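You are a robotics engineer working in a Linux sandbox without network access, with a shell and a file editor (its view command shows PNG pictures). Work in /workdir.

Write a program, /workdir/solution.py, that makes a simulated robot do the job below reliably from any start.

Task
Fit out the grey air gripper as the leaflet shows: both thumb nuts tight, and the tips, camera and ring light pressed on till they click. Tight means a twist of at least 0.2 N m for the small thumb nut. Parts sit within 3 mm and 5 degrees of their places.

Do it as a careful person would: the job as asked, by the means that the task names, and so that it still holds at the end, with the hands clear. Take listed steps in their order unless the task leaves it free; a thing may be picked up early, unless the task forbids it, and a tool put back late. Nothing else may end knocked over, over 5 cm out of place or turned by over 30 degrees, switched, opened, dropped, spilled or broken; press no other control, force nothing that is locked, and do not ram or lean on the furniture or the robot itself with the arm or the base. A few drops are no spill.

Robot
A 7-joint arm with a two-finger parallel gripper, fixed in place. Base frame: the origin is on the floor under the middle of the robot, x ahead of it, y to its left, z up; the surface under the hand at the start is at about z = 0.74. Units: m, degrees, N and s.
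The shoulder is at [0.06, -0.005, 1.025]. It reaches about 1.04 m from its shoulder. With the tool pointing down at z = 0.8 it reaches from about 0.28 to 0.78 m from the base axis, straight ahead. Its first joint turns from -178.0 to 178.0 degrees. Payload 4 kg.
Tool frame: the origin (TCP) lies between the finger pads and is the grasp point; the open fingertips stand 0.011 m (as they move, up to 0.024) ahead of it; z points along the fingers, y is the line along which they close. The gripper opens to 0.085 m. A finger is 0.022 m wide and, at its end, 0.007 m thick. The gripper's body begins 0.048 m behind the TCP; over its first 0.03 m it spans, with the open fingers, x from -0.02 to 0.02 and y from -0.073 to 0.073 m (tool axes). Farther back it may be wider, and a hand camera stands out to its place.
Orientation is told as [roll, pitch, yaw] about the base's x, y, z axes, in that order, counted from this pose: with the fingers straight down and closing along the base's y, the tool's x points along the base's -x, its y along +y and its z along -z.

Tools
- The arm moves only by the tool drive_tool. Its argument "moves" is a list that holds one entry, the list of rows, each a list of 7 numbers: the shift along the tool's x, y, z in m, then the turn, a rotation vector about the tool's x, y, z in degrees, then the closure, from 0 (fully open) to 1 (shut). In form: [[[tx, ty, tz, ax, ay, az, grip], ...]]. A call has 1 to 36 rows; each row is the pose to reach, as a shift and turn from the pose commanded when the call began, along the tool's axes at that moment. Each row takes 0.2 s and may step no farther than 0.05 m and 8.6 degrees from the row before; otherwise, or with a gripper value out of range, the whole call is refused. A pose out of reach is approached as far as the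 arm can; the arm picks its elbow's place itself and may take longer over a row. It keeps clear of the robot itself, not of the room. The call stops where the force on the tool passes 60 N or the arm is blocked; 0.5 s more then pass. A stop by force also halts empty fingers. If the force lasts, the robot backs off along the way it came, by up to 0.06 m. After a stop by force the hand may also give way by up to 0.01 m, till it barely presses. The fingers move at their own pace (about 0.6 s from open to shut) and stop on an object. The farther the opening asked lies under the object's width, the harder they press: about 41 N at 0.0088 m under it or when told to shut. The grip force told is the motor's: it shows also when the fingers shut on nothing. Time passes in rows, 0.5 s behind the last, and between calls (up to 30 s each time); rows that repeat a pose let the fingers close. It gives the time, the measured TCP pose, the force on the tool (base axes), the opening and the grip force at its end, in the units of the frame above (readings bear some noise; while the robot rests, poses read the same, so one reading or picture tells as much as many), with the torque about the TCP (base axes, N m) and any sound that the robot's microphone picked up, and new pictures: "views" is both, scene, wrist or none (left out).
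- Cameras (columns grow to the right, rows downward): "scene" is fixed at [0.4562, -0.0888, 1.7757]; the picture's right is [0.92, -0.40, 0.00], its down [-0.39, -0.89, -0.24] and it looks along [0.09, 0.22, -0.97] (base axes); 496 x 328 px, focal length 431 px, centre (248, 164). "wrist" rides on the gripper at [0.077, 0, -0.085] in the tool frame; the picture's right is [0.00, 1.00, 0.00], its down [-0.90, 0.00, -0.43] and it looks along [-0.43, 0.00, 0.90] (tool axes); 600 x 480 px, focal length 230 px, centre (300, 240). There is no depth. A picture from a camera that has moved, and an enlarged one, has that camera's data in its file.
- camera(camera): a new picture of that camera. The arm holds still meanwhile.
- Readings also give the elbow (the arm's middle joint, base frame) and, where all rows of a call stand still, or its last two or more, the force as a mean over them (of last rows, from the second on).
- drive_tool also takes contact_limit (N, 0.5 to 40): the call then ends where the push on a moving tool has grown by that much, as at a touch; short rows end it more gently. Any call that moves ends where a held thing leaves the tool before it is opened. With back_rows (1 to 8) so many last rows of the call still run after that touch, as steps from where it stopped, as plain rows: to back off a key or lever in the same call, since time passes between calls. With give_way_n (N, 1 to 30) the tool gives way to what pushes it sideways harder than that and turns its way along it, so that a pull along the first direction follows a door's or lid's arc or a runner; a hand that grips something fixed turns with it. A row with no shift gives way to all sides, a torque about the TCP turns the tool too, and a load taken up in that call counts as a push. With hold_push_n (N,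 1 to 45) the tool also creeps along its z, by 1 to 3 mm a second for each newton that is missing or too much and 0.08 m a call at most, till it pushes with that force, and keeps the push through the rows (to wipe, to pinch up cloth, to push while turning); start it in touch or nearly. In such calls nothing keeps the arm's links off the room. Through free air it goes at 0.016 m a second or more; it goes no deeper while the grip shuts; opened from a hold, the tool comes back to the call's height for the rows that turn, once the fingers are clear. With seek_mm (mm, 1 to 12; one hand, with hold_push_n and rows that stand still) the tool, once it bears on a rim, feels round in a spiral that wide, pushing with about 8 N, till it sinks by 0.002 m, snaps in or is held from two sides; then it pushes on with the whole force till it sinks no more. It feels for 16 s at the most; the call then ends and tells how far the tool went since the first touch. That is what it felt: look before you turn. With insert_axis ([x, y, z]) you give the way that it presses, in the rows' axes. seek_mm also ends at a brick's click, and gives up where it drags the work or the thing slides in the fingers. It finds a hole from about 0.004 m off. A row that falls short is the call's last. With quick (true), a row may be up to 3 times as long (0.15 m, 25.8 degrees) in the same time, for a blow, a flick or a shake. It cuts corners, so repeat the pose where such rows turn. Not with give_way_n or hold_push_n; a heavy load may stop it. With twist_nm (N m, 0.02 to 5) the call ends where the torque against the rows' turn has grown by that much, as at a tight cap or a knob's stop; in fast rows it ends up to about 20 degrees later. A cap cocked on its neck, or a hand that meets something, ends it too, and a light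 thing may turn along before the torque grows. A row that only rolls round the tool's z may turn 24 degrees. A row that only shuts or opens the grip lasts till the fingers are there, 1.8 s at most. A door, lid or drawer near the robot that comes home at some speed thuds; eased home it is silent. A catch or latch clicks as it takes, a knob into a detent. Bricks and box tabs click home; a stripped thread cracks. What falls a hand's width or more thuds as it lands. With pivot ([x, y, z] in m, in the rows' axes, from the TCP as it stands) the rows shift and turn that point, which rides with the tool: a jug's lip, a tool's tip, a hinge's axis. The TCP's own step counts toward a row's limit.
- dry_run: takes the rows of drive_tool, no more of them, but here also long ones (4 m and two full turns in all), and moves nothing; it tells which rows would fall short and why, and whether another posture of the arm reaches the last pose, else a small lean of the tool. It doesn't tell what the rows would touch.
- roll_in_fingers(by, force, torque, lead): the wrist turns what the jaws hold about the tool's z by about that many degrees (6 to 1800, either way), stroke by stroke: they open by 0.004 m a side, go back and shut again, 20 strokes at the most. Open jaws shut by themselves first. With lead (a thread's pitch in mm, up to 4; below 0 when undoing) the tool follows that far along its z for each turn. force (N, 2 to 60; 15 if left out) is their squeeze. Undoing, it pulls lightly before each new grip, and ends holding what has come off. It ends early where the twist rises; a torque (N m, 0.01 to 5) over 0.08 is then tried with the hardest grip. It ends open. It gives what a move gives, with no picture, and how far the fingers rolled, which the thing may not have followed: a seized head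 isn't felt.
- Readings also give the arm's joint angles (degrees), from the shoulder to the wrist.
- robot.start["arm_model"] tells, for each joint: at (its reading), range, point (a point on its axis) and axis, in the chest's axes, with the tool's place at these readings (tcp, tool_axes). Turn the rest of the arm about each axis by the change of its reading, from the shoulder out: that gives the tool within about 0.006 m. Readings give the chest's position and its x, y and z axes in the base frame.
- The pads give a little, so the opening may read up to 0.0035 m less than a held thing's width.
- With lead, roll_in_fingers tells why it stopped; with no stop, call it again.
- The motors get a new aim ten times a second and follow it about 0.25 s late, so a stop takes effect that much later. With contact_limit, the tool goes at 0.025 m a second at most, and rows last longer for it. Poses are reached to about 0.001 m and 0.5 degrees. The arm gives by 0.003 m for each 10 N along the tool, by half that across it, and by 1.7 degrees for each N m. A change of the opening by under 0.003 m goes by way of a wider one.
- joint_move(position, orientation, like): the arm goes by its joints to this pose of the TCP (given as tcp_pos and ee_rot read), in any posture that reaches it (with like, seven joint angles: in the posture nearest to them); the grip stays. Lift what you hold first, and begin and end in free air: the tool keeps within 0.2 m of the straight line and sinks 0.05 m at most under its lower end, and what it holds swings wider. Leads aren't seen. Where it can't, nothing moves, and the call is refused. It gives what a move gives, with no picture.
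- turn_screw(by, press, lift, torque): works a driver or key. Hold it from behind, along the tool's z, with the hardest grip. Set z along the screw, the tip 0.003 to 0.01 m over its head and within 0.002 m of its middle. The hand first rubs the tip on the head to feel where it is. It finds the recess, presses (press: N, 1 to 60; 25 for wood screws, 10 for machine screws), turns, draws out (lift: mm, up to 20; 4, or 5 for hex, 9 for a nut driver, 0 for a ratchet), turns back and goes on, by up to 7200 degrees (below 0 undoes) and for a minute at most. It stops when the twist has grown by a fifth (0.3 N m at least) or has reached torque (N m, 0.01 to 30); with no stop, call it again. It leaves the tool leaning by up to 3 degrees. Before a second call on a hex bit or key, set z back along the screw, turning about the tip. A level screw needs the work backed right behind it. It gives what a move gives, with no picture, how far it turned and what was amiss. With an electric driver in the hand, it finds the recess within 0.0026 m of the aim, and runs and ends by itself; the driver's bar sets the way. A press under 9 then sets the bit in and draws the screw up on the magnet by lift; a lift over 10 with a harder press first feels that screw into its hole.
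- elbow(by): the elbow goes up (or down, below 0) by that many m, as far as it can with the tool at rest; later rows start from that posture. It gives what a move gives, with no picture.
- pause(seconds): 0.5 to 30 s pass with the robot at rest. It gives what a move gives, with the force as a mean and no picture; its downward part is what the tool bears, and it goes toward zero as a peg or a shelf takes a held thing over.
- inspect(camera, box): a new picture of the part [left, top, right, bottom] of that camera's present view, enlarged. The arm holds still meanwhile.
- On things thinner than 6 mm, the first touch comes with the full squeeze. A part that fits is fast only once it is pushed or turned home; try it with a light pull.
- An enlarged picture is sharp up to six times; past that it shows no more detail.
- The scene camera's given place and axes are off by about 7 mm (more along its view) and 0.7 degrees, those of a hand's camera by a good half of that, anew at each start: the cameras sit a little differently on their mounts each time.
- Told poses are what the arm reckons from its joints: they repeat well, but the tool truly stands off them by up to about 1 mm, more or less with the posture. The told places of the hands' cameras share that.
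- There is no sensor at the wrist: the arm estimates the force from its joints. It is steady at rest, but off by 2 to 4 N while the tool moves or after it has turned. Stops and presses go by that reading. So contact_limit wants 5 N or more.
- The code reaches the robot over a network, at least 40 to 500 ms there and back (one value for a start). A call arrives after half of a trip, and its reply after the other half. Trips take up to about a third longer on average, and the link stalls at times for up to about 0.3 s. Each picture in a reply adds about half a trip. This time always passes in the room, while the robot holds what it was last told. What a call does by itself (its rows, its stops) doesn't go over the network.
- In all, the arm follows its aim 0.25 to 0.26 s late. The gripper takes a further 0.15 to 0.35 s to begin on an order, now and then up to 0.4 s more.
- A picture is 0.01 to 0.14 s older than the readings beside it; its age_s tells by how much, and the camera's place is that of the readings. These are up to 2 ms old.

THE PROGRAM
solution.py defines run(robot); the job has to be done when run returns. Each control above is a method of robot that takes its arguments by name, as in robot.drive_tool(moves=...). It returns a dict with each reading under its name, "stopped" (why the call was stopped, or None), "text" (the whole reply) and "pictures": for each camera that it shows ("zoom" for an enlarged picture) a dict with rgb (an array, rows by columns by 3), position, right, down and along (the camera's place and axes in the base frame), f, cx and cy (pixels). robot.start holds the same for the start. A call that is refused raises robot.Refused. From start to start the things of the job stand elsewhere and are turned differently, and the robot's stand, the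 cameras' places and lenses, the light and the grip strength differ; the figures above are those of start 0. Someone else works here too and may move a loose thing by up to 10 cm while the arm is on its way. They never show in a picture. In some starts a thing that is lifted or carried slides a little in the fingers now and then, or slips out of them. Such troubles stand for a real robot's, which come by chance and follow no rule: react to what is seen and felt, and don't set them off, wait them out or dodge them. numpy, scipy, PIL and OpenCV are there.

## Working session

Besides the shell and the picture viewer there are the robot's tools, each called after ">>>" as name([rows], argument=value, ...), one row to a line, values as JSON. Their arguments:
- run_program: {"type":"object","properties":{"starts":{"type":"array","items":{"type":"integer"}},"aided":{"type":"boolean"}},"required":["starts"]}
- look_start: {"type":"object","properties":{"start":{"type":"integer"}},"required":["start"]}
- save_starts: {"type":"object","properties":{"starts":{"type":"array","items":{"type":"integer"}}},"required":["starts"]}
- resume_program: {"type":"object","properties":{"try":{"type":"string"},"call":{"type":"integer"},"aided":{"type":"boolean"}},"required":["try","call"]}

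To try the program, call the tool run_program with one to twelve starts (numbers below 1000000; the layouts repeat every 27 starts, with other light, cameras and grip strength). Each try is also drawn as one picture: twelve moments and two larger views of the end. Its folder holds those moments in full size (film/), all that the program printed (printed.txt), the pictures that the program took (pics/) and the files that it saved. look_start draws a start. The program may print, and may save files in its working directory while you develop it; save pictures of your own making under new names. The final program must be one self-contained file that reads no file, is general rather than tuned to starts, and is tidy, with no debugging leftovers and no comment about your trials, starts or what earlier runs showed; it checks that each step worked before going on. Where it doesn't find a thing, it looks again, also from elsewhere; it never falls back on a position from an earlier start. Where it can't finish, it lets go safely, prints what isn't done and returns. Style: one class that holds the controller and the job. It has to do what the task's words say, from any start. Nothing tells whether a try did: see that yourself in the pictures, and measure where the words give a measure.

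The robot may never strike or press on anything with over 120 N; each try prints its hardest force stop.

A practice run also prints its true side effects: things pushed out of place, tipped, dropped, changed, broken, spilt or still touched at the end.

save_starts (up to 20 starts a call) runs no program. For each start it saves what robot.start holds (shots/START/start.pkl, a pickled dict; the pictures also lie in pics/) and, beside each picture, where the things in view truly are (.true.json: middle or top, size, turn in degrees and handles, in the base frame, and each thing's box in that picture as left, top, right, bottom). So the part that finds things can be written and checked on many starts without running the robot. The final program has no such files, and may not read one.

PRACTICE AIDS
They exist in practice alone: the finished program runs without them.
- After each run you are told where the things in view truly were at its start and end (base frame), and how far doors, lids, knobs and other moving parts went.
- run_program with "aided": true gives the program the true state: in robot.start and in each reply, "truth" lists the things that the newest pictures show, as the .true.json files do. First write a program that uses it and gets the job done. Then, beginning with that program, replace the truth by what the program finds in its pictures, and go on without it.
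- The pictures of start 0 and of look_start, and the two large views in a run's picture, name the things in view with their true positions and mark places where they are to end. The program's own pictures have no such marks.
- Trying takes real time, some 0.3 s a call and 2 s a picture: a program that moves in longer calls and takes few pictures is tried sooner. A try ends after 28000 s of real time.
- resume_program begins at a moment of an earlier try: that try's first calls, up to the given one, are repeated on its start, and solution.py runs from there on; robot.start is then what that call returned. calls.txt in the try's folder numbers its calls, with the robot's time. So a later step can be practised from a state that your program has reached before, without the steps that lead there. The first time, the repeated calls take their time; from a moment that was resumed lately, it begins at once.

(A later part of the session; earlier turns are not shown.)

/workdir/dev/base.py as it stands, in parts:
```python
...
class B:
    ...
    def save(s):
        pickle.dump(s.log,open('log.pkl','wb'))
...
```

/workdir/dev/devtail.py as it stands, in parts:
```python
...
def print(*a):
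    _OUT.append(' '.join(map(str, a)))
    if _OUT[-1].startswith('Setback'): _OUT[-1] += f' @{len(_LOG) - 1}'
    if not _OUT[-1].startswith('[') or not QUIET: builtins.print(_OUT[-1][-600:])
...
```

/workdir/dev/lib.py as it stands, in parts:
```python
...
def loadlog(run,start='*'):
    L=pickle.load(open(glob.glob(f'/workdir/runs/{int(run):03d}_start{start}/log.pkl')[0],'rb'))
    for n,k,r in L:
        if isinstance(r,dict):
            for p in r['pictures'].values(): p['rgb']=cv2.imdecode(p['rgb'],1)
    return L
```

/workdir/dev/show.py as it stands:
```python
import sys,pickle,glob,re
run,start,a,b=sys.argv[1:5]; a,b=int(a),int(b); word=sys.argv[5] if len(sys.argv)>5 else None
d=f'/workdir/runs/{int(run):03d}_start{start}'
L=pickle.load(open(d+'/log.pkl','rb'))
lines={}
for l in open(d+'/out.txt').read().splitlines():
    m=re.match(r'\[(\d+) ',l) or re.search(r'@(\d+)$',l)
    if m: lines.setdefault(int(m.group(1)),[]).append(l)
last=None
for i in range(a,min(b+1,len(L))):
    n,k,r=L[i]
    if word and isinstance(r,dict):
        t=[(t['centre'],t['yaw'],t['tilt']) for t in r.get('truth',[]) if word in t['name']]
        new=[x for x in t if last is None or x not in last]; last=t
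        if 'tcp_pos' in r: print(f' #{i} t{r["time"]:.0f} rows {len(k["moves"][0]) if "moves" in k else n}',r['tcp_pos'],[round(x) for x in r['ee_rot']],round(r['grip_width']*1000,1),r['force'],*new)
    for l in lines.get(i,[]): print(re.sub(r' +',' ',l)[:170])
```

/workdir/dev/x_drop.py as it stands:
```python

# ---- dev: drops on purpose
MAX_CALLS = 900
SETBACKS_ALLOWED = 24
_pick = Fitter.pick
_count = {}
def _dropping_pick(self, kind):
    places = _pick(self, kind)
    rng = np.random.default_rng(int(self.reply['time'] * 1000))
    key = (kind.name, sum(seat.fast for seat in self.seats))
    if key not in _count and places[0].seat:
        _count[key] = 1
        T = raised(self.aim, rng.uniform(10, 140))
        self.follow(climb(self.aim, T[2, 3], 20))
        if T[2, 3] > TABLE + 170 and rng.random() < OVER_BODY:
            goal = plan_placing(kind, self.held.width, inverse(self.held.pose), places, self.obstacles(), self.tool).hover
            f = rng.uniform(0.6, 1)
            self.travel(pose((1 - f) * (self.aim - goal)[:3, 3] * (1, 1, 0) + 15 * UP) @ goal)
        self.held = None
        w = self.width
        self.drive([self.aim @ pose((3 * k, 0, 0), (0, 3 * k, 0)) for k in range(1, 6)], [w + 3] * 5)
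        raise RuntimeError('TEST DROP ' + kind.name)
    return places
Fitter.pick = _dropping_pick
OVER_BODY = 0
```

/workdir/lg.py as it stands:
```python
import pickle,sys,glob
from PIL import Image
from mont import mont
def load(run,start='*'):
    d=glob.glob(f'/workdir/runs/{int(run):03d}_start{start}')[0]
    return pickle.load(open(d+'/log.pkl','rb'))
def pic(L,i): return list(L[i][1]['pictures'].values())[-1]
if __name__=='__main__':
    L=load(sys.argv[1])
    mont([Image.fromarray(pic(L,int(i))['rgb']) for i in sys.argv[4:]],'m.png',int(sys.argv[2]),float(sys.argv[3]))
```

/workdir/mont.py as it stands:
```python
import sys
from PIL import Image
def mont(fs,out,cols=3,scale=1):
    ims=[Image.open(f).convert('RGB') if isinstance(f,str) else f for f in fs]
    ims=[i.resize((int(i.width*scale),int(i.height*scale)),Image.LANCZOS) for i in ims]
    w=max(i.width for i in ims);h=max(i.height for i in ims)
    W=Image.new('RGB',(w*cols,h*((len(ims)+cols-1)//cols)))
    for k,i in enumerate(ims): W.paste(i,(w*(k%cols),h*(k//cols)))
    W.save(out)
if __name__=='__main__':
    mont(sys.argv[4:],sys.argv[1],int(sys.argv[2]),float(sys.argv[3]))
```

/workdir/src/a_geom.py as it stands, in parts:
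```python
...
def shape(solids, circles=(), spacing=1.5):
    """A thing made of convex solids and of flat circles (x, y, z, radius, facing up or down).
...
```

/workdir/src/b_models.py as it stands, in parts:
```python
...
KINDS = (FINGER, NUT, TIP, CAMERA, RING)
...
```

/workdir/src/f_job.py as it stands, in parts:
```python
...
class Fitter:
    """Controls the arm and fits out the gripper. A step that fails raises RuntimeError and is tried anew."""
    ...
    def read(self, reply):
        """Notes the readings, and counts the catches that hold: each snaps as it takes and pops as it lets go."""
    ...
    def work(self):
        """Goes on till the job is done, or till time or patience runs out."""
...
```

```bash
cd /workdir/dev && python show.py 27 42 395 440 camera | cut -c1-200; echo ------; python show.py 27 39 470 500 camera | cut -c1-200
```

```text
 #395 t885 rows 2 [0.5992, -0.3397, 0.7699] [0, 0, -152] 24.8 [-0.5, 0.3, -0.3] ([0.779, 0.137, 0.767], -154.0, 0)
 #396 t886 rows 1 [0.5992, -0.3397, 0.7699] [0, 0, -152] 14.8 [-0.9, 0.7, -0.5]
[396 886s] grip 14.80 [-0.44 0.59 0.53] [-0.9, 0.7, -0.5]
 #397 t888 rows 8 [0.6001, -0.3397, 0.8022] [0, 0, -152] 14.8 [0.4, -0.7, -0.8]
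 #398 t892 rows 14 [0.5999, -0.1232, 0.9701] [0, 0, -151] 14.8 [-1.2, -1.1, -2.0]
 #399 t893 rows 2 [0.6002, -0.122, 0.9482] [0, 0, -150] 14.8 [-0.5, -0.2, -2.3]
[400 893s] held [-0.77 0.4 -0.1 ] [ 0. 0.35 -0. ] 0.82
[400 893s] seat [ 0.26 -0.14 -0.04] -0.12 0.86
 #401 t895 rows 3 [0.6004, -0.1221, 0.9342] [0, -1, -151] 14.8 [0.0, 0.4, 1.5]
 #402 t897 rows 12 [0.6005, -0.1221, 0.9235] [0, 0, -151] 14.8 [-0.1, -2.3, 0.6]
[402 897s] lower [-0.24 -0.61 3.74] [-0.1, -2.3, 0.6] True 1
 #403 t898 rows 3 [0.6004, -0.1221, 0.9234] [0, 0, -151] 14.8 [-1.7, -2.4, 6.9]
[403 898s] bear [-0.1 0. -0.1] [-1.7 -2.8 5.4] 14.80 1
 #404 t900 rows 3 [0.6002, -0.1222, 0.9202] [0, 0, -151] 14.8 [-1.7, -2.3, 7.8]
[404 900s] bear [-0.3 -0.1 -3.3] [-1.7 -2.7 6.3] 14.80 1
 #405 t901 rows 3 [0.6002, -0.1221, 0.9183] [0, 0, -151] 14.8 [-3.5, -2.5, 13.9]
[405 901s] bear [-0.3 0. -5.2] [-3.5 -2.9 12.4] 14.80 2
 #406 t902 rows 2 [0.6001, -0.1221, 0.9183] [0, 0, -151] 14.8 [-0.1, -1.3, 2.6]
 #407 t903 rows 1 [0.6, -0.1221, 0.9172] [0, 0, -151] 23.7 [-0.1, -0.1, 0.3]
 #408 t905 rows 6 [0.6004, -0.1218, 0.9587] [0, 0, -151] 23.7 [0.6, 0.3, -0.6]
[409 905s] seated [-0.01 -0.06 0. ] 0.00 0.81
[409 905s] pick camera [778.36 136.78 740. ] cost 2.34 w 29 lean 15.00 roll 15.42 room 6.00 [0. 0. 3.] [0. 0. 3.] direct
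 #410 t909 rows 9 [0.773, 0.134, 0.9589] [0, 15, -153] 23.7 [0.6, 0.2, -1.1]
 #411 t911 rows 5 [0.7736, 0.1342, 0.8461] [0, 15, -153] 23.7 [0.0, 0.1, 0.1]
 #413 t914 rows 9 [0.6987, 0.1196, 1.0202] [0, 0, -154] 23.7 [0.6, 0.1, 0.4]
 #414 t916 rows 1 [0.6984, 0.1191, 1.0196] [0, 0, -154] 85.1 [1.6, 0.0, -0.5]
 #416 t919 rows 13 [0.501, -0.1043, 1.0208] [0, 0, -73] 85.1 [0.0, 2.1, -0.9]
[417 919s] pick camera [780.09 135.59 740. ] cost 2.74 w 29 lean 15.00 roll 15.32 room 6.00 [0. 0. 3.] [0. 0. 3.] direct
 #418 t922 rows 1 [0.5012, -0.1042, 1.0205] [0, 0, -73] 39.6 [-0.1, 2.1, -1.4]
 #419 t926 rows 13 [0.776, 0.1317, 1.0197] [0, 15, -154] 39.6 [-0.7, -0.1, 0.5]
 #420 t929 rows 6 [0.776, 0.1347, 0.8464] [0, 15, -154] 39.6 [-0.7, 0.2, -0.7]
[422 929s] part [779.59 136.94 740. ] [ 0. 0. 26.2] 0.94 (0.89, 0.85)
 #423 t933 rows 10 [0.7746, 0.1345, 0.7827] [0, 15, -154] 39.6 [1.9, -0.6, 0.5]
 #424 t934 rows 2 [0.7748, 0.1338, 0.7811] [0, 15, -154] 39.6 [-0.8, 0.4, -0.4]
 #425 t936 rows 1 [0.7746, 0.1342, 0.7811] [0, 15, -154] 29.2 [-1.0, 0.6, -0.3]
[425 936s] grip 29.20 [-0.14 -0.36 0.93] [-1.0, 0.6, -0.3]
 #426 t938 rows 8 [0.7747, 0.1352, 0.813] [0, 15, -154] 29.2 [-1.5, 0.5, -1.3] ([0.78, 0.138, 0.799], -153.0, 0)
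 #427 t939 rows 5 [0.7747, 0.1345, 0.8735] [0, 15, -154] 29.2 [0.3, -0.2, -0.2] ([0.779, 0.137, 0.86], -153.0, 0)
 #428 t941 rows 5 [0.7877, 0.1414, 0.8777] [0, 30, -154] 31.8 [-2.3, 0.4, 0.2] ([0.857, 0.172, 0.767], -162.0, 0)
Setback: TEST DROP camera @428
 #429 t942 rows 1 [0.7875, 0.1414, 0.8773] [0, 30, -154] 31.8 [-2.1, 0.5, -0.3]
 #430 t943 rows 1 [0.7875, 0.1414, 0.8772] [0, 30, -154] 38.1 [-2.1, 0.4, -0.3]
 #431 t946 rows 10 [0.7871, 0.1421, 0.9907] [0, 30, -154] 38.1 [-0.8, -0.4, -0.8]
 #432 t948 rows 6 [0.699, 0.1236, 1.0201] [0, 0, -156] 38.1 [-1.1, 0.7, 0.7]
 #433 t950 rows 1 [0.699, 0.1236, 1.0197] [0, 0, -156] 85.1 [-1.3, 0.8, 0.5]
[434 950s] pick camera [856.83 171.38 740. ] cost 2.67 w 29 lean 30.00 roll 4.87 room 6.00 [0. 0. 3.] [0. 0. 3.] REGRASP
 #435 t953 rows 1 [0.699, 0.1236, 1.0197] [0, 0, -156] 39.2 [-1.5, 0.5, 0.4]
 #436 t955 rows 6 [0.85, 0.1688, 1.0199] [0, 30, -163] 39.2 [-0.8, -0.9, 0.3]
 #437 t956 rows 6 [0.8512, 0.17, 0.8459] [0, 30, -163] 39.2 [-0.2, -0.2, 0.4]
 #439 t960 rows 11 [0.6959, 0.1369, 1.0206] [0, 0, -163] 39.2 [0.8, 1.1, -1.0]
 #440 t961 rows 1 [0.6959, 0.137, 1.0204] [0, 0, -163] 85.1 [0.7, 1.4, -0.7]
------
 #470 t1043 rows 9 [0.5038, 0.2436, 0.9589] [0, 15, 115] 22.7 [1.3, 0.0, -1.0] ([0.507, 0.239, 0.767], 24.0, 0)
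 #471 t1045 rows 5 [0.5036, 0.2445, 0.8467] [0, 15, 114] 22.7 [1.6, -0.3, -0.1]
[473 1045s] part [507.69 239.32 740. ] [ 0. 0. 23.65] 0.93 (0.88, 0.82)
 #474 t1047 rows 1 [0.5039, 0.2443, 0.8469] [0, 15, 114] 38.7 [1.2, 0.0, 0.0]
 #475 t1051 rows 10 [0.5057, 0.2438, 0.7829] [0, 15, 114] 38.7 [0.5, 0.9, 0.1]
 #476 t1052 rows 2 [0.5053, 0.245, 0.7799] [0, 15, 114] 38.7 [0.7, -0.8, -0.2]
 #477 t1054 rows 1 [0.5053, 0.245, 0.7801] [0, 15, 114] 28.8 [0.7, -1.0, -0.1] ([0.508, 0.24, 0.767], 24.0, 0)
[477 1054s] grip 28.80 [-0.23 0.73 -0.07] [0.7, -1.0, -0.1]
 #478 t1056 rows 7 [0.5054, 0.2437, 0.8133] [0, 15, 114] 28.8 [0.3, -1.3, -1.4] ([0.508, 0.238, 0.801], 24.0, 0)
 #479 t1058 rows 8 [0.5056, 0.2438, 0.9494] [0, 15, 114] 28.8 [-1.0, -0.6, -0.8] ([0.508, 0.239, 0.937], 24.0, 0)
 #480 t1061 rows 5 [0.5114, 0.2312, 0.9531] [0, 30, 114] 32.0 [-0.9, -0.6, -0.6] ([0.545, 0.195, 0.754], -174.0, 90)
[480 1061s] ! ['heard: thud']
Setback: TEST DROP camera @480
 #481 t1062 rows 1 [0.5114, 0.2311, 0.953] [0, 30, 114] 32.0 [-0.6, -0.5, -0.4]
 #482 t1063 rows 1 [0.5114, 0.2311, 0.953] [0, 30, 114] 38.0 [-0.7, -0.5, -0.3]
 #483 t1064 rows 4 [0.5105, 0.231, 0.9905] [0, 30, 114] 38.0 [-0.1, -1.1, -0.7]
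 #484 t1066 rows 6 [0.5096, 0.2349, 1.0201] [0, 0, 118] 38.0 [-0.7, -1.3, -1.5]
 #485 t1068 rows 1 [0.5095, 0.2349, 1.02] [0, 0, 118] 84.8 [-0.6, -1.3, -1.7]
[486 1068s] pick camera [517.97 199.72 754.25] cost 6.57 w 29 lean 30.00 roll -30.26 room 6.00 [0. 0. 3.] [0. 0. 3.] REGRASP
 #487 t1071 rows 1 [0.5095, 0.2349, 1.02] [0, 0, 118] 39.5 [-0.4, -1.2, -1.6]
 #488 t1074 rows 12 [0.5434, 0.1999, 1.0203] [3, -27, 167] 39.5 [-0.9, 1.1, 0.6]
[488 1074s] ! ['out of reach, approached as far as the arm can: row 11 (row 11: joint 6 at its end (1 is at the shoulder); short by 0.005 m and 7.0 degrees)']
Setback: the arm fell short of a pose @488
 #489 t1075 rows 1 [0.5434, 0.1999, 1.02] [3, -27, 167] 39.5 [-0.9, 1.2, 0.8]
 #490 t1077 rows 1 [0.5434, 0.1999, 1.02] [3, -27, 167] 45.5 [-0.9, 1.2, 0.5]
 #491 t1078 rows 1 [0.5434, 0.1999, 1.02] [3, -27, 167] 45.5 [-0.9, 1.3, 0.7]
[491 1078s] pick camera [517.97 199.72 754.25] cost 6.24 w 29 lean 30.00 roll -30.26 room 6.00 [0. 0. 3.] [0. 0. 3.] REGRASP
 #492 t1080 rows 1 [0.5434, 0.1999, 1.02] [3, -27, 167] 39.5 [-1.0, 1.5, 0.5]
 #493 t1082 rows 3 [0.5425, 0.1997, 1.019] [2, -27, 168] 39.5 [-1.0, 1.1, 0.2]
[493 1082s] ! ['out of reach, approached as far as the arm can: row 2 (row 2: joint 6 at its end (1 is at the shoulder); short by 0.004 m and 6.0 degrees)']
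Setback: the arm fell short of a pose @493
 #494 t1082 rows 1 [0.5425, 0.1996, 1.019] [2, -27, 168] 39.5 [-0.8, 1.2, 0.3]
 #495 t1084 rows 1 [0.5425, 0.1996, 1.019] [2, -27, 168] 45.5 [-0.9, 1.2, 0.2]
 #496 t1085 rows 1 [0.5425, 0.1996, 1.019] [2, -27, 168] 45.5 [-1.1, 1.2, 0.2]
[496 1085s] pick camera [517.97 199.72 754.25] cost 6.23 w 29 lean 30.00 roll -30.26 room 6.00 [0. 0. 3.] [0. 0. 3.] REGRASP
 #497 t1088 rows 1 [0.5425, 0.1996, 1.019] [2, -27, 168] 39.5 [-0.9, 1.0, 0.4]
 #498 t1089 rows 3 [0.5446, 0.1963, 1.0202] [0, -27, 170] 39.5 [-0.8, -0.1, 0.7]
[498 1089s] ! ['out of reach, approached as far as the arm can: row 2 (row 2: joint 6 at its end (1 is at the shoulder); short by 0.003 m and 4.0 degrees)']
Setback: the arm fell short of a pose @498
 #499 t1090 rows 1 [0.5446, 0.1964, 1.0207] [0, -27, 170] 39.5 [-0.6, -0.2, 0.5]
 #500 t1091 rows 1 [0.5446, 0.1964, 1.0206] [0, -27, 171] 45.5 [-0.7, -0.3, 0.7]
```

```bash
cd /workdir/dev && cat devtail.py; cat lib.py; cat sub.py; tail -30 /tmp/lying0.txt
```

```text
# ---- dev only
import pickle, traceback, time as _time
np.set_printoptions(precision=2, suppress=True, linewidth=200)
_LOG = []
MAX_CALLS = 480
import builtins
_OUT = []
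def print(*a):
    _OUT.append(' '.join(map(str, a)))
    if _OUT[-1].startswith('Setback'): _OUT[-1] += f' @{len(_LOG) - 1}'
    if not _OUT[-1].startswith('[') or not QUIET: builtins.print(_OUT[-1][-600:])
def log(*a):
    t = next((r.get('time') for _, _, r in reversed(_LOG) if isinstance(r, dict) and 'time' in r), 0)
    print(f"[{sum(isinstance(r, dict) for _, _, r in _LOG) - 1} {t:.0f}s]", *[f"{x:.2f}" if isinstance(x, (float, np.floating)) else x for x in a])
def _pack(r):
    r = dict(r)
    r['pictures'] = {k: {**p, 'rgb': cv2.imencode('.png', np.ascontiguousarray(p['rgb']))[1]} for k, p in (r.get('pictures') or {}).items()}
    return r
class _Proxy:
    def __init__(s, r):
        s.r = r; s.start = r.start; s.Refused = r.Refused; _LOG.append(('start', {}, _pack(r.start)))
    def __getattr__(s, n):
        def f(**k):
            if len(_LOG) > MAX_CALLS or _time.process_time() > 900: raise Exception('dev limit')
            try:
                r = getattr(s.r, n)(**k)
            except s.Refused as e:
                _LOG.append((n, k, str(e))); raise
            _LOG.append((n, k, _pack(r)))
            extra = [l[:140] for l in r['text'].split('\n') if l.startswith(('heard', 'out of', 'stopped', 'row')) and 'as much as was asked' not in l and 'snap' not in l and 'rose to' not in l]
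            if extra: log('   !', extra)
            return r
        return f
def run(robot):
    try:
        Fitter(_Proxy(robot)).work()
    except Exception:
        print(traceback.format_exc())
    pickle.dump(_LOG, open('log.pkl', 'wb'))
    open('out.txt', 'w').write('\n'.join(_OUT) + '\n')
import sys,pickle,json,time,glob; sys.path.insert(0,'/workdir')
for f in sorted(glob.glob('/workdir/src/[a-z]_*.py')): exec(compile(open(f).read(),f,'exec'))
from mont import mont; from PIL import Image
from lg import load,pic
np.set_printoptions(precision=2,suppress=True,linewidth=170)
def toolof(r):
    T=np.eye(4);T[:3,:3]=Rotation.from_euler('xyz',r['ee_rot'],degrees=True).as_matrix();T=T@POINTING_DOWN;T[:3,3]=np.array(r['tcp_pos'])*1000;return T
def camof(s):
    C=np.eye(4);C[:3]=np.c_[s['right'],s['down'],s['along'],s['position']*1000];return C
def outline(v,thing,T,im=None,col=(255,0,255)):
    im=v.rgb.copy() if im is None else im
    for p in thing.solids:
        q=apply(T,p)
        if q[:,2].min()>3: cv2.polylines(im,[cv2.convexHull(project(v,q).round().astype(np.int32))],True,col,1)
    return im
def lastpose(L,i):
    while 'tcp_pos' not in L[i][1]: i-=1
    return L[i][1]
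def log(*a): print(*[f"{x:.2f}" if isinstance(x,(float,np.floating)) else x for x in a])
STOP_AFTER=None
def loadlog(run,start='*'):
    L=pickle.load(open(glob.glob(f'/workdir/runs/{int(run):03d}_start{start}/log.pkl')[0],'rb'))
    for n,k,r in L:
        if isinstance(r,dict):
            for p in r['pictures'].values(): p['rgb']=cv2.imdecode(p['rgb'],1)
    return L
def sub(f,a,b):
    f={'J':'f_job','P':'e_plan','S':'d_see','M':'b_models','G':'a_geom','F':'c_fit'}[f]; f=f'/workdir/src/{f}.py'
    s=open(f).read(); assert s.count(a)==1,(f,s.count(a),a)
    open(f,'w').write(s.replace(a,b))
def between(f,a,b,new):
    f={'J':'f_job','P':'e_plan','S':'d_see','M':'b_models','G':'a_geom','F':'c_fit'}[f]; f=f'/workdir/src/{f}.py'
    s=open(f).read(); i=s.index(a); j=s.index(b,i+1)
    open(f,'w').write(s[:i]+new+s[j:])
finger [ 0.    1.   -0.03] [  68. -156.]: [1s c10 h3.8 w12 47>45 z1]
finger [ 0.    1.   -0.03] [-242.   35.]: [7s c3 h2.1 w12 0>4 z-0] [1s c10 h3.8 w12 47>45 z1]
finger [ 0.    1.   -0.03] [218.  36.]: [7s c3 h2.1 w12 0>1 z-0] [1s c9 h3.8 w12 47>45 z1]
finger [ 0.   -1.   -0.03] [ 179. -238.]: [0s c10 h3.8 w12 47>45 z1]
finger [ 0.   -1.   -0.03] [-162.   52.]: [0s c4 h2.1 w12 2>2 z-0] [1s c9 h3.8 w12 47>45 z1]
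finger [ 0.   -1.   -0.03] [-100. -102.]: [1s c10 h3.8 w12 47>45 z1]
finger [1. 0. 0.] [-188.  -15.]: [1s c1 h0.6 w16 0>0 z0] [1s c10 h4.3 w16 45>45 z1]
finger [1. 0. 0.] [  58. -116.]: [1s c1 h0.6 w16 0>0 z0] [1s c11 h4.3 w16 45>45 z1]
finger [1. 0. 0.] [240. -10.]: [1s c11 h4.3 w16 30>60 z1]
thumb nut [-1.  0.  0.] [  94. -114.]: [1s c0 h0.0 w26 0>0 z0] [1s c7 h0.2 w26 45>45 z1]
thumb nut [-1.  0.  0.] [111. -66.]: [1s c5 h0.0 w26 30>30 z0] [2s c6 h0.2 w26 45>45 z1]
thumb nut [-1.  0.  0.] [-71. -50.]: [3s c7 h1.0 w26 45>45 z1]
thumb nut [-0.  0. -1.] [  47. -132.]: [2s c9 h1.8 w26 60>30 z0] [1s c8 h0.2 w26 45>45 z1]
thumb nut [-0.  0. -1.] [ 195. -170.]: [2s c9 h1.8 w26 60>30 z0] [2s c7 h0.2 w26 45>45 z1]
thumb nut [-0.  0. -1.] [-208.   41.]: [1s c7 h1.8 w26 60>30 z0] [1s c6 h0.2 w26 45>45 z1]
thumb nut [-0.69  0.    0.72] [-130.   57.]: [1s c3 h0.2 w26 1>45 z1]
thumb nut [-0.69  0.    0.72] [ -82. -197.]: [0s c3 h0.2 w26 1>45 z1]
thumb nut [-0.69  0.    0.72] [ 148. -169.]: [1s c3 h0.0 w26 14>30 z1]
rubber tip [-1.  0.  0.] [ -48. -181.]: [4s c1 h0.0 w15 0>7 z0] [1s c11 h3.2 w15 45>45 z1]
rubber tip [-1.  0.  0.] [  40. -145.]: [5s c1 h0.0 w15 0>1 z0] [1s c11 h3.2 w15 45>45 z1]
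rubber tip [-1.  0.  0.] [-150.   80.]: [0s c8 h3.2 w15 45>45 z1]
camera [-1.  0.  0.] [-197.  -30.]: [1s c0 h0.0 w29 0>0 z0] [1s c6 h0.0 w29 45>45 z1]
camera [-1.  0.  0.] [224. -89.]: [1s c6 h0.0 w29 45>45 z1]
camera [-1.  0.  0.] [ 216. -210.]: [2s c7 h0.0 w29 45>45 z1]
ring light [-1.  0.  0.] [214.  89.]: [1s c1 h0.0 w44 0>0 z0] [3s c7 h1.5 w44 45>45 z1]
ring light [-1.  0.  0.] [182.  93.]: [1s c1 h0.0 w44 0>0 z0] [3s c7 h1.5 w44 45>45 z1]
ring light [-1.  0.  0.] [-176.   90.]: [1s c1 h0.0 w44 15>15 z0] [4s c7 h1.5 w44 45>45 z1]
ring light [-0.  0. -1.] [161. -82.]: [6s c8 h1.7 w44 45>45 z0] [4s c8 h1.5 w44 45>45 z1]
ring light [-0.  0. -1.] [151.  73.]: [6s c7 h1.7 w44 45>45 z0] [2s c1 h0.0 w44 0>0 z0] [3s c7 h1.5 w44 45>45 z1]
ring light [-0.  0. -1.] [ 19. -95.]: [6s c9 h1.7 w44 45>45 z0] [6s c1 h0.0 w44 0>8 z0] [1s c9 h1.5 w44 45>45 z1]
```

```bash
cd /workdir/dev && cat t_parts.py | head -60; python show.py 27 31 470 560 | grep -E "pick|Setb|part|rival|held|lower|!" | cut -c1-170 | head -50
```

```text
from lib import *
import os
from t_plan import LL,K,bodyof
class Replay:
    "feeds logged replies"
    class Refused(Exception): pass
    def __init__(s,L): s.L=L; s.i=0; s.start=L[0][2]
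    def __getattr__(s,n):
        def f(**k):
            s.i+=1
            assert s.L[s.i][0]==n,(s.i,s.L[s.i][0],n)
            return s.L[s.i][2]
        return f
def survey(run,st):
    fn=f'/tmp/sv_{run}_{st}.pkl'
    if not os.path.exists(fn):
        F=Fitter(Replay(loadlog(run,st))); W=[]
        F.note_parts=W.append
        m0=F.mount
        F.survey()
        v=F.first_view; v.camera=v.camera@inverse(m0)@F.mount; v.screens=[(s,inverse(F.mount)) for s,_ in v.screens]
        pickle.dump((W,v,F.mount,F.body,F.leaflet,F.table),open(fn,'wb'))
    return pickle.load(open(fn,'rb'))
if __name__=='__main__':
    for st in map(int,sys.argv[1:]):
        W,v0,mount,body,leaf,table=survey(11,st)
        truth=[(K[n],Q) for n,Q in LL[st][1]]
        res={k:[] for k in range(len(truth))}; false=[]
        t=time.time()
        for j,v in enumerate([v0]+W):
            got=spot_parts(v,table,body,[(BODY_BULK,body),(LEAFLET_BULK,leaf)])
            for k in res: res[k].append('      -       ')
            for p in got:
                k=min(res,key=lambda k:apart(truth[k][1],p.pose)+1000*(truth[k][0] is not p.kind))
                d=apart(truth[k][1],p.pose)
                if d<25:
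                    a=abs(wrap(bearing(p.pose[:,0])-bearing(truth[k][1][:,0]),p.kind.spin)) if p.kind.spin!=15 else 0
                    res[k][-1]=f"{d:4.1f}{'L' if p.pose[2,2]<.9 else 'A' if a>6 else ' '}{p.dev[0]:.2f} {p.dev[1]:.2f}"
                else: false.append(f"{j} {p.kind.name} {p.pose[:3,3].round()} {p.dev[0]:.2f} {p.dev[1]:.2f}")
        print('start',st,f'{time.time()-t:.1f}s')
        for k in res: print(f'{truth[k][0].name:11s}',' | '.join(res[k]))
        print(' false:',false)
Setback: the fingers missed the rubber tip @474
[480 973s] pick rubber tip [510.27 102.72 740. ] cost 9.42 w 15 lean 15.00 roll -15.96 room 6.00 [0. 0. 3.] [-5. 8.66 3. ] direct
[485 993s] part [510.38 102. 740. ] [0. 0. 0.] 0.32 (0.57, 0.64)
[485 993s] rival [503.84 101.08 747.5 ] [-10.26 89.57 10.26] 1.00
[485 993s] pick rubber tip [503.84 101.08 747.5 ] cost 14.44 w 15 lean 31.57 roll -3.66 room 5.72 [-14.74 -2.76 3. ] [-14.74 -2.76 3. ] REGRASP
[489 1006s] part [504.23 101. 747.5 ] [-10.37 89.56 10.37] 1.00 (0.78, 1.0)
[496 1024s] held [ 0.24 -0.42 -0.12] [ 0. -1.11 -0. ] 1.00
[498 1028s] lower [ 0.51 -0.16 2.31] [-0.8, 0.0, 0.5] True 1
[501 1032s] pick rubber tip [400.03 220.15 747.5 ] cost 0.46 w 15 lean 1.34 roll 89.37 room 6.00 [0. 0. 3.] [0. 0. 3.] REGRASP
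[506 1041s] part [400.25 219.83 747.5 ] [-93.01 50.16 93.01] 0.89 (0.76, 0.95)
[506 1041s] rival [400.25 219.83 747.5 ] [-93.01 50.16 93.01] 0.89
[513 1052s] held [ 0.11 -0.4 0.15] [-0. 0.89 0. ] 0.77
[515 1056s] lower [-0.09 -0.44 -0.31] [0.7, -1.3, -0.7] True 1
[518 1060s] pick rubber tip [400.03 220.15 747.5 ] cost 0.25 w 15 lean 0.30 roll 88.82 room 6.00 [0. 0. 3.] [0. 0. 3.] REGRASP
[522 1068s] part [400.49 219.48 747.5 ] [-93.06 50.11 93.06] 0.90 (0.77, 0.98)
[522 1068s] rival [400.5 219.48 747.5 ] [-93.07 50.1 93.07] 0.90
[529 1079s] held [ 0.5 -0.35 0.22] [-0. 0.95 0. ] 0.77
[531 1083s] lower [-0.02 0.39 -0.18] [0.2, -0.3, 0.2] True 1
[534 1088s] pick rubber tip [400.03 220.15 747.5 ] cost 0.25 w 15 lean 0.34 roll 88.80 room 6.00 [0. 0. 3.] [0. 0. 3.] REGRASP
[538 1094s] part [400.53 220.52 747.5 ] [-92.7 50.47 92.7 ] 0.92 (0.77, 0.97)
[538 1094s] rival [400.53 220.52 747.5 ] [-92.7 50.47 92.7 ] 0.92
[545 1106s] held [-0.13 -0.37 0.1 ] [-0. 0.7 0. ] 0.76
[547 1110s] lower [ 0.15 0.61 -0.77] [0.4, 0.7, 1.8] True 1
[550 1114s] pick rubber tip [400.03 220.15 747.5 ] cost 0.25 w 15 lean 0.34 roll 88.80 room 6.00 [0. 0. 3.] [0. 0. 3.] REGRASP
[554 1121s] part [400.71 220.88 747.5 ] [-92.84 50.33 92.84] 0.90 (0.79, 0.97)
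[554 1121s] rival [400.71 220.88 747.5 ] [-92.84 50.33 92.84] 0.90
```

```bash
cd /workdir/dev && export OMP_NUM_THREADS=1 OPENBLAS_NUM_THREADS=1 && cat > v.py <<'E'
# v.py RUN START i j k ... : montage of pictures
from lib import *
ims=[]
for a in sys.argv[1:]:
    run,start,idx=a.split(':')
    L=loadlog(run,start)
    for i in idx.split(','):
        ims.append(list(L[int(i)][2]['pictures'].values())[-1]['rgb'])
h=max(i.shape[0] for i in ims); w=max(i.shape[1] for i in ims)
ims=[cv2.resize(i,(600,480)) for i in ims]
while len(ims)%2: ims.append(0*ims[0])
Image.fromarray(np.vstack([np.hstack(ims[k:k+2]) for k in range(0,len(ims),2)])).save('/workdir/m.png')
E
python v.py 27:42:412,438 && python show.py 27 44 36 75 finger | cut -c1-190
```

```text
 #36 t64 rows 1 [0.3001, -0.7629, 0.848] [0, -30, -124] 28.1 [-0.2, -0.3, 0.5] ([0.529, -0.296, 0.772], -38.0, 90) ([0.284, -0.797, 0.773], -123.0, 0)
 #37 t67 rows 10 [0.3038, -0.7663, 0.7902] [0, -30, -124] 26.1 [-0.2, -0.8, 0.4]
 #38 t68 rows 2 [0.3042, -0.7675, 0.7879] [0, -30, -123] 26.1 [-0.2, 0.3, -0.5]
 #39 t69 rows 1 [0.3043, -0.7673, 0.7875] [0, -30, -123] 15.9 [-0.4, 0.6, -0.5] ([0.284, -0.797, 0.773], -124.0, 0)
[39 69s] grip 15.90 [ 0.17 -0.32 0.17] [-0.4, 0.6, -0.5]
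 #40 t71 rows 8 [0.3033, -0.7641, 0.82] [0, -30, -124] 15.9 [0.0, 0.3, -1.1] ([0.286, -0.789, 0.774], -125.0, 1)
 #41 t75 rows 16 [0.4483, -0.4681, 0.9422] [0, -30, -136] 6.1 [-1.0, 0.5, -2.0] ([0.429, -0.491, 0.89], -133.0, 2)
Setback: the finger left the fingers @41
 #42 t76 rows 1 [0.4483, -0.4688, 0.9421] [0, -30, -136] 6.1 [-1.1, 0.7, -2.0] ([0.428, -0.491, 0.89], -133.0, 2)
 #43 t77 rows 1 [0.4483, -0.4687, 0.9421] [0, -30, -136] 11.9 [-1.1, 0.7, -1.6] ([0.383, -0.45, 0.749], 38.0, 92)
 #44 t79 rows 4 [0.4484, -0.4682, 0.9898] [0, -30, -135] 11.9 [-0.2, 1.0, -0.3]
 #45 t81 rows 7 [0.4458, -0.4729, 1.0196] [0, 0, -124] 11.9 [0.1, 1.2, -0.7]
 #46 t82 rows 1 [0.4459, -0.4727, 1.0199] [0, 0, -124] 85.3 [-0.2, 1.3, -1.3]
[47 82s] pick finger [ 362.17 -422.52 750.02] cost 9.50 w 12 lean 13.00 roll 5.04 room 3.42 [0. 0. 3.] [-12.5 -21.65 3. ] REGRASP
 #48 t87 rows 1 [0.4459, -0.4727, 1.0199] [0, 0, -124] 22.0 [-0.3, 1.0, -1.1]
 #49 t90 rows 16 [0.3547, -0.4545, 1.0203] [0, 13, 128] 22.0 [0.1, 1.0, -1.2]
 #50 t92 rows 6 [0.3545, -0.4546, 0.8466] [0, 13, 128] 22.0 [0.6, 1.7, -0.5]
[51 92s] pick finger [ 504.05 -317.03 771.7 ] cost 10.41 w 16 lean 45.00 roll -103.63 room 6.00 [0. 0. 3.] [0. 0. 3.] REGRASP
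 #52 t100 rows 19 [0.5462, -0.2823, 0.8684] [0, 45, 40] 22.0 [-0.8, 0.8, -1.2]
 #53 t101 rows 2 [0.5461, -0.2812, 0.8449] [0, 45, 40] 22.0 [-0.5, 1.2, -0.4]
[54 101s] pick finger [ 510.61 -310.64 740. ] cost 0.68 w 16 lean 0.00 roll -101.95 room 6.00 [0. 0. 3.] [10. 0. 3.] direct
 #55 t105 rows 8 [0.5281, -0.2927, 0.8667] [0, 0, 46] 22.0 [-0.1, -0.4, -1.4]
 #56 t106 rows 2 [0.5292, -0.2911, 0.8459] [0, 0, 46] 22.0 [-0.9, 0.6, -0.5]
[57 106s] pick finger [ 503.24 -316.73 771.7 ] cost 10.14 w 16 lean 45.00 roll -103.88 room 6.00 [0. 0. 3.] [0. 0. 3.] REGRASP
 #58 t110 rows 8 [0.5452, -0.2812, 0.8453] [0, 45, 40] 22.0 [-1.1, -0.3, -0.2]
[59 110s] pick finger [ 519.85 -302.16 740. ] cost 0.45 w 16 lean 0.00 roll -96.77 room 6.00 [0. 0. 3.] [0. 0. 3.] direct
 #60 t114 rows 9 [0.5018, -0.3212, 0.8665] [0, 0, 47] 22.0 [0.0, 0.3, -1.4]
 #61 t115 rows 2 [0.5024, -0.3215, 0.8462] [0, 0, 47] 22.0 [-1.0, 1.5, -1.3]
[62 115s] pick finger [ 503.24 -316.85 771.7 ] cost 10.14 w 16 lean 45.00 roll -103.79 room 6.00 [0. 0. 3.] [0. 0. 3.] REGRASP
 #63 t120 rows 9 [0.5454, -0.2812, 0.8658] [0, 45, 40] 22.0 [-0.5, -0.2, -1.1]
 #64 t121 rows 2 [0.5438, -0.2814, 0.8454] [0, 45, 40] 22.0 [-0.4, 0.4, -1.2]
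Setback: the finger could not be pinned down @65
 #66 t123 rows 1 [0.5439, -0.2814, 0.8457] [0, 45, 40] 22.0 [-0.2, 0.5, -1.5]
 #67 t125 rows 1 [0.544, -0.2814, 0.8457] [0, 45, 40] 28.1 [-0.5, 0.6, -1.5]
 #68 t128 rows 13 [0.5446, -0.282, 0.99] [0, 45, 40] 28.1 [-1.4, 0.8, -1.1]
[68 128s] pick finger [ 519.7 -302.32 740. ] cost 0.45 w 16 lean 0.00 roll -97.27 room 6.00 [0. 0. 3.] [0. 0. 3.] direct
 #69 t129 rows 1 [0.5446, -0.2819, 0.99] [0, 45, 40] 26.1 [-1.4, 1.5, -0.9]
 #70 t132 rows 9 [0.5021, -0.3211, 0.9905] [0, 0, 47] 26.1 [0.5, 0.6, 0.2]
 #71 t134 rows 6 [0.5018, -0.3205, 0.8456] [0, 0, 46] 26.1 [-1.7, 1.4, -0.3]
[72 134s] pick finger [ 503.14 -316.95 771.7 ] cost 10.14 w 16 lean 45.00 roll -103.86 room 6.00 [0. 0. 3.] [0. 0. 3.] REGRASP
 #73 t138 rows 9 [0.5447, -0.2815, 0.8663] [0, 45, 40] 26.1 [-0.9, 1.0, -1.2]
 #74 t139 rows 2 [0.5458, -0.2816, 0.8455] [0, 45, 40] 26.1 [-0.8, 0.2, -0.5]
```

View /workdir/m.png

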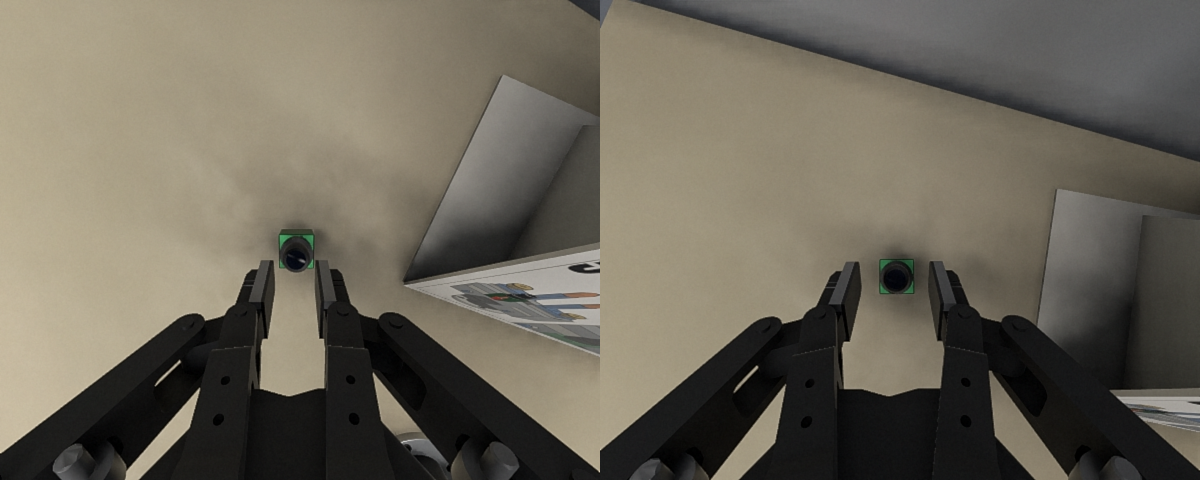

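```bash
cd /workdir/dev && export OMP_NUM_THREADS=1 OPENBLAS_NUM_THREADS=1 && python - <<'E'
from lib import *
L=loadlog(27,44)
print([(i,L[i][0]) for i in range(45,66)])
E
python v.py 27:44:47,51,54,57
```

```text
[(45, 'drive_tool'), (46, 'drive_tool'), (47, 'camera'), (48, 'drive_tool'), (49, 'drive_tool'), (50, 'drive_tool'), (51, 'camera'), (52, 'drive_tool'), (53, 'drive_tool'), (54, 'camera'), (55, 'drive_tool'), (56, 'drive_tool'), (57, 'camera'), (58, 'drive_tool'), (59, 'camera'), (60, 'drive_tool'), (61, 'drive_tool'), (62, 'camera'), (63, 'drive_tool'), (64, 'drive_tool'), (65, 'camera')]
```

View /workdir/m.png

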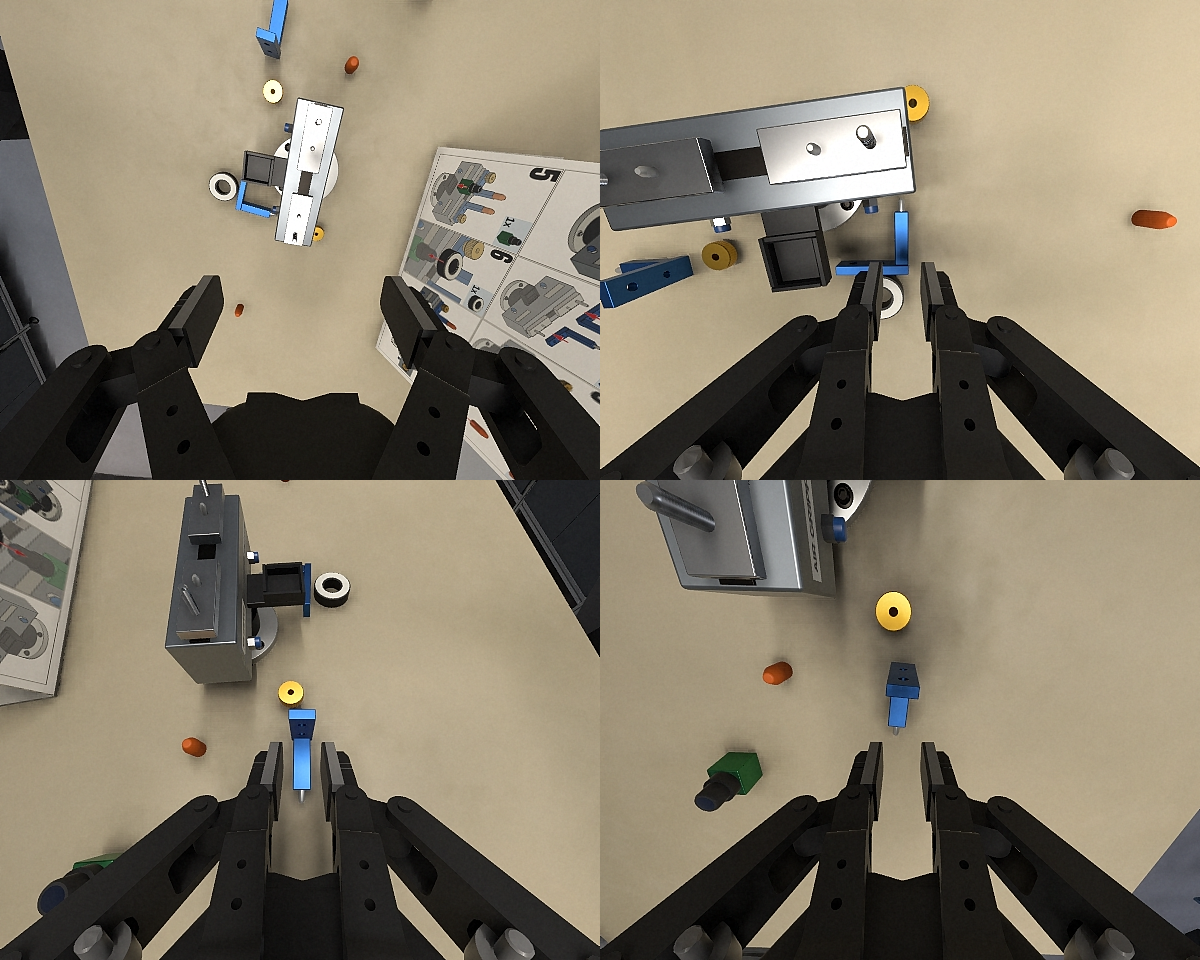

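```bash
cd /workdir/dev && export OMP_NUM_THREADS=1 OPENBLAS_NUM_THREADS=1 && cp -r ../src /tmp/src_027 && cat > state.py <<'E'
# replays a logged run with the *given* sources up to a call and pickles the Fitter's state
import sys,glob,pickle
src,run,start=sys.argv[1:4]; stops=sorted(map(int,sys.argv[4:]))
from lib import *
for f in sorted(glob.glob(src+'/[a-z]_*.py')): exec(compile(open(f).read(),f,'exec'))
def log(*a): pass
STOP_AFTER=None
L=loadlog(run,start)
class Replay:
    class Refused(Exception): pass
    def __init__(s): s.i=0; s.start=L[0][2]
    def __getattr__(s,n):
        def f(**k):
            s.i+=1
            if s.i in stops:
                d=dict(body=F.body,leaflet=F.leaflet,mount=F.mount,table=F.table,tool=F.tool,width=F.width,
                       loose=[(p.kind.name,p.pose,p.score) for p in F.loose],seats=[(x.pose,x.fast) for x in F.seats])
                pickle.dump(d,open(f'/tmp/state_{run}_{start}_{s.i}.pkl','wb'))
                if s.i==stops[-1]: sys.exit()
            assert L[s.i][0]==n,(s.i,L[s.i][0],n)
            if isinstance(L[s.i][2],str): raise s.Refused(L[s.i][2])
            return L[s.i][2]
        return f
if 'TEST DROP' in open(glob.glob(f'/workdir/runs/{int(run):03d}_start{start}/out.txt')[0]).read(): exec(open('x_drop.py').read())
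F=Fitter(Replay()); F.work()
E
cat >> lib.py <<'E'
def restore(run,start,i,L=None):
    d=pickle.load(open(f'/tmp/state_{run}_{start}_{i}.pkl','rb')); L=L or loadlog(run,start)
    F=Fitter(Record(start=L[0][2])); K={k.name:k for k in KINDS}
    F.body,F.leaflet,F.mount,F.table,F.tool,F.width=(d[k] for k in 'body leaflet mount table tool width'.split()); F.aim=F.tool
    F.loose=[Record(kind=K[n],pose=T,score=s,rivals=[]) for n,T,s in d['loose']]
    for s,(T,f) in zip(F.seats,d['seats']): s.pose,s.fast=T,f
    return F,L
E
(time timeout 500 python state.py /tmp/src_027 27 31 519) 2>&1 | tail -5 & (time timeout 500 python state.py /tmp/src_027 27 42 411 437; timeout 200 python state.py /tmp/src_027 27 44 50 53 56) 2>&1 | tail -5; wait; ls /tmp/state_*
```

```text
TypeError: int() argument must be a string, a bytes-like object or a real number, not 'function'

real	0m0.799s
user	0m0.744s
sys	0m0.035s
    L=loadlog(run,start)
  File "/workdir/dev/lib.py", line 22, in loadlog
    L=pickle.load(open(glob.glob(f'/workdir/runs/{int(run):03d}_start{start}/log.pkl')[0],'rb'))
                                                  ~~~^^^^^
TypeError: int() argument must be a string, a bytes-like object or a real number, not 'function'ls: cannot access '/tmp/state_*': No such file or directory
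```

```bash
cd /workdir/dev && export OMP_NUM_THREADS=1 OPENBLAS_NUM_THREADS=1 && sed -i 's/src,run,start=/src,RUN,start=/; s/loadlog(run,start)/loadlog(RUN,start)/; s/{run}/{RUN}/; s/int(run)/int(RUN)/' state.py
(time timeout 500 python state.py /tmp/src_027 27 31 519) 2>&1 | tail -5 & (time timeout 500 python state.py /tmp/src_027 27 42 412 438; timeout 200 python state.py /tmp/src_027 27 44 51 54 57) 2>&1 | tail -5; wait; ls /tmp/state_*
```

```text
real	1m6.962s
user	1m5.936s
sys	0m0.400s
Setback: TEST DROP finger
Setback: the finger left the fingers
Setback: the fingers missed the rubber tip

real	2m17.011s
user	2m15.775s
sys	0m0.344s
/tmp/state_27_31_519.pkl
/tmp/state_27_42_412.pkl
/tmp/state_27_42_438.pkl
/tmp/state_27_44_51.pkl
/tmp/state_27_44_54.pkl
/tmp/state_27_44_57.pkl
```

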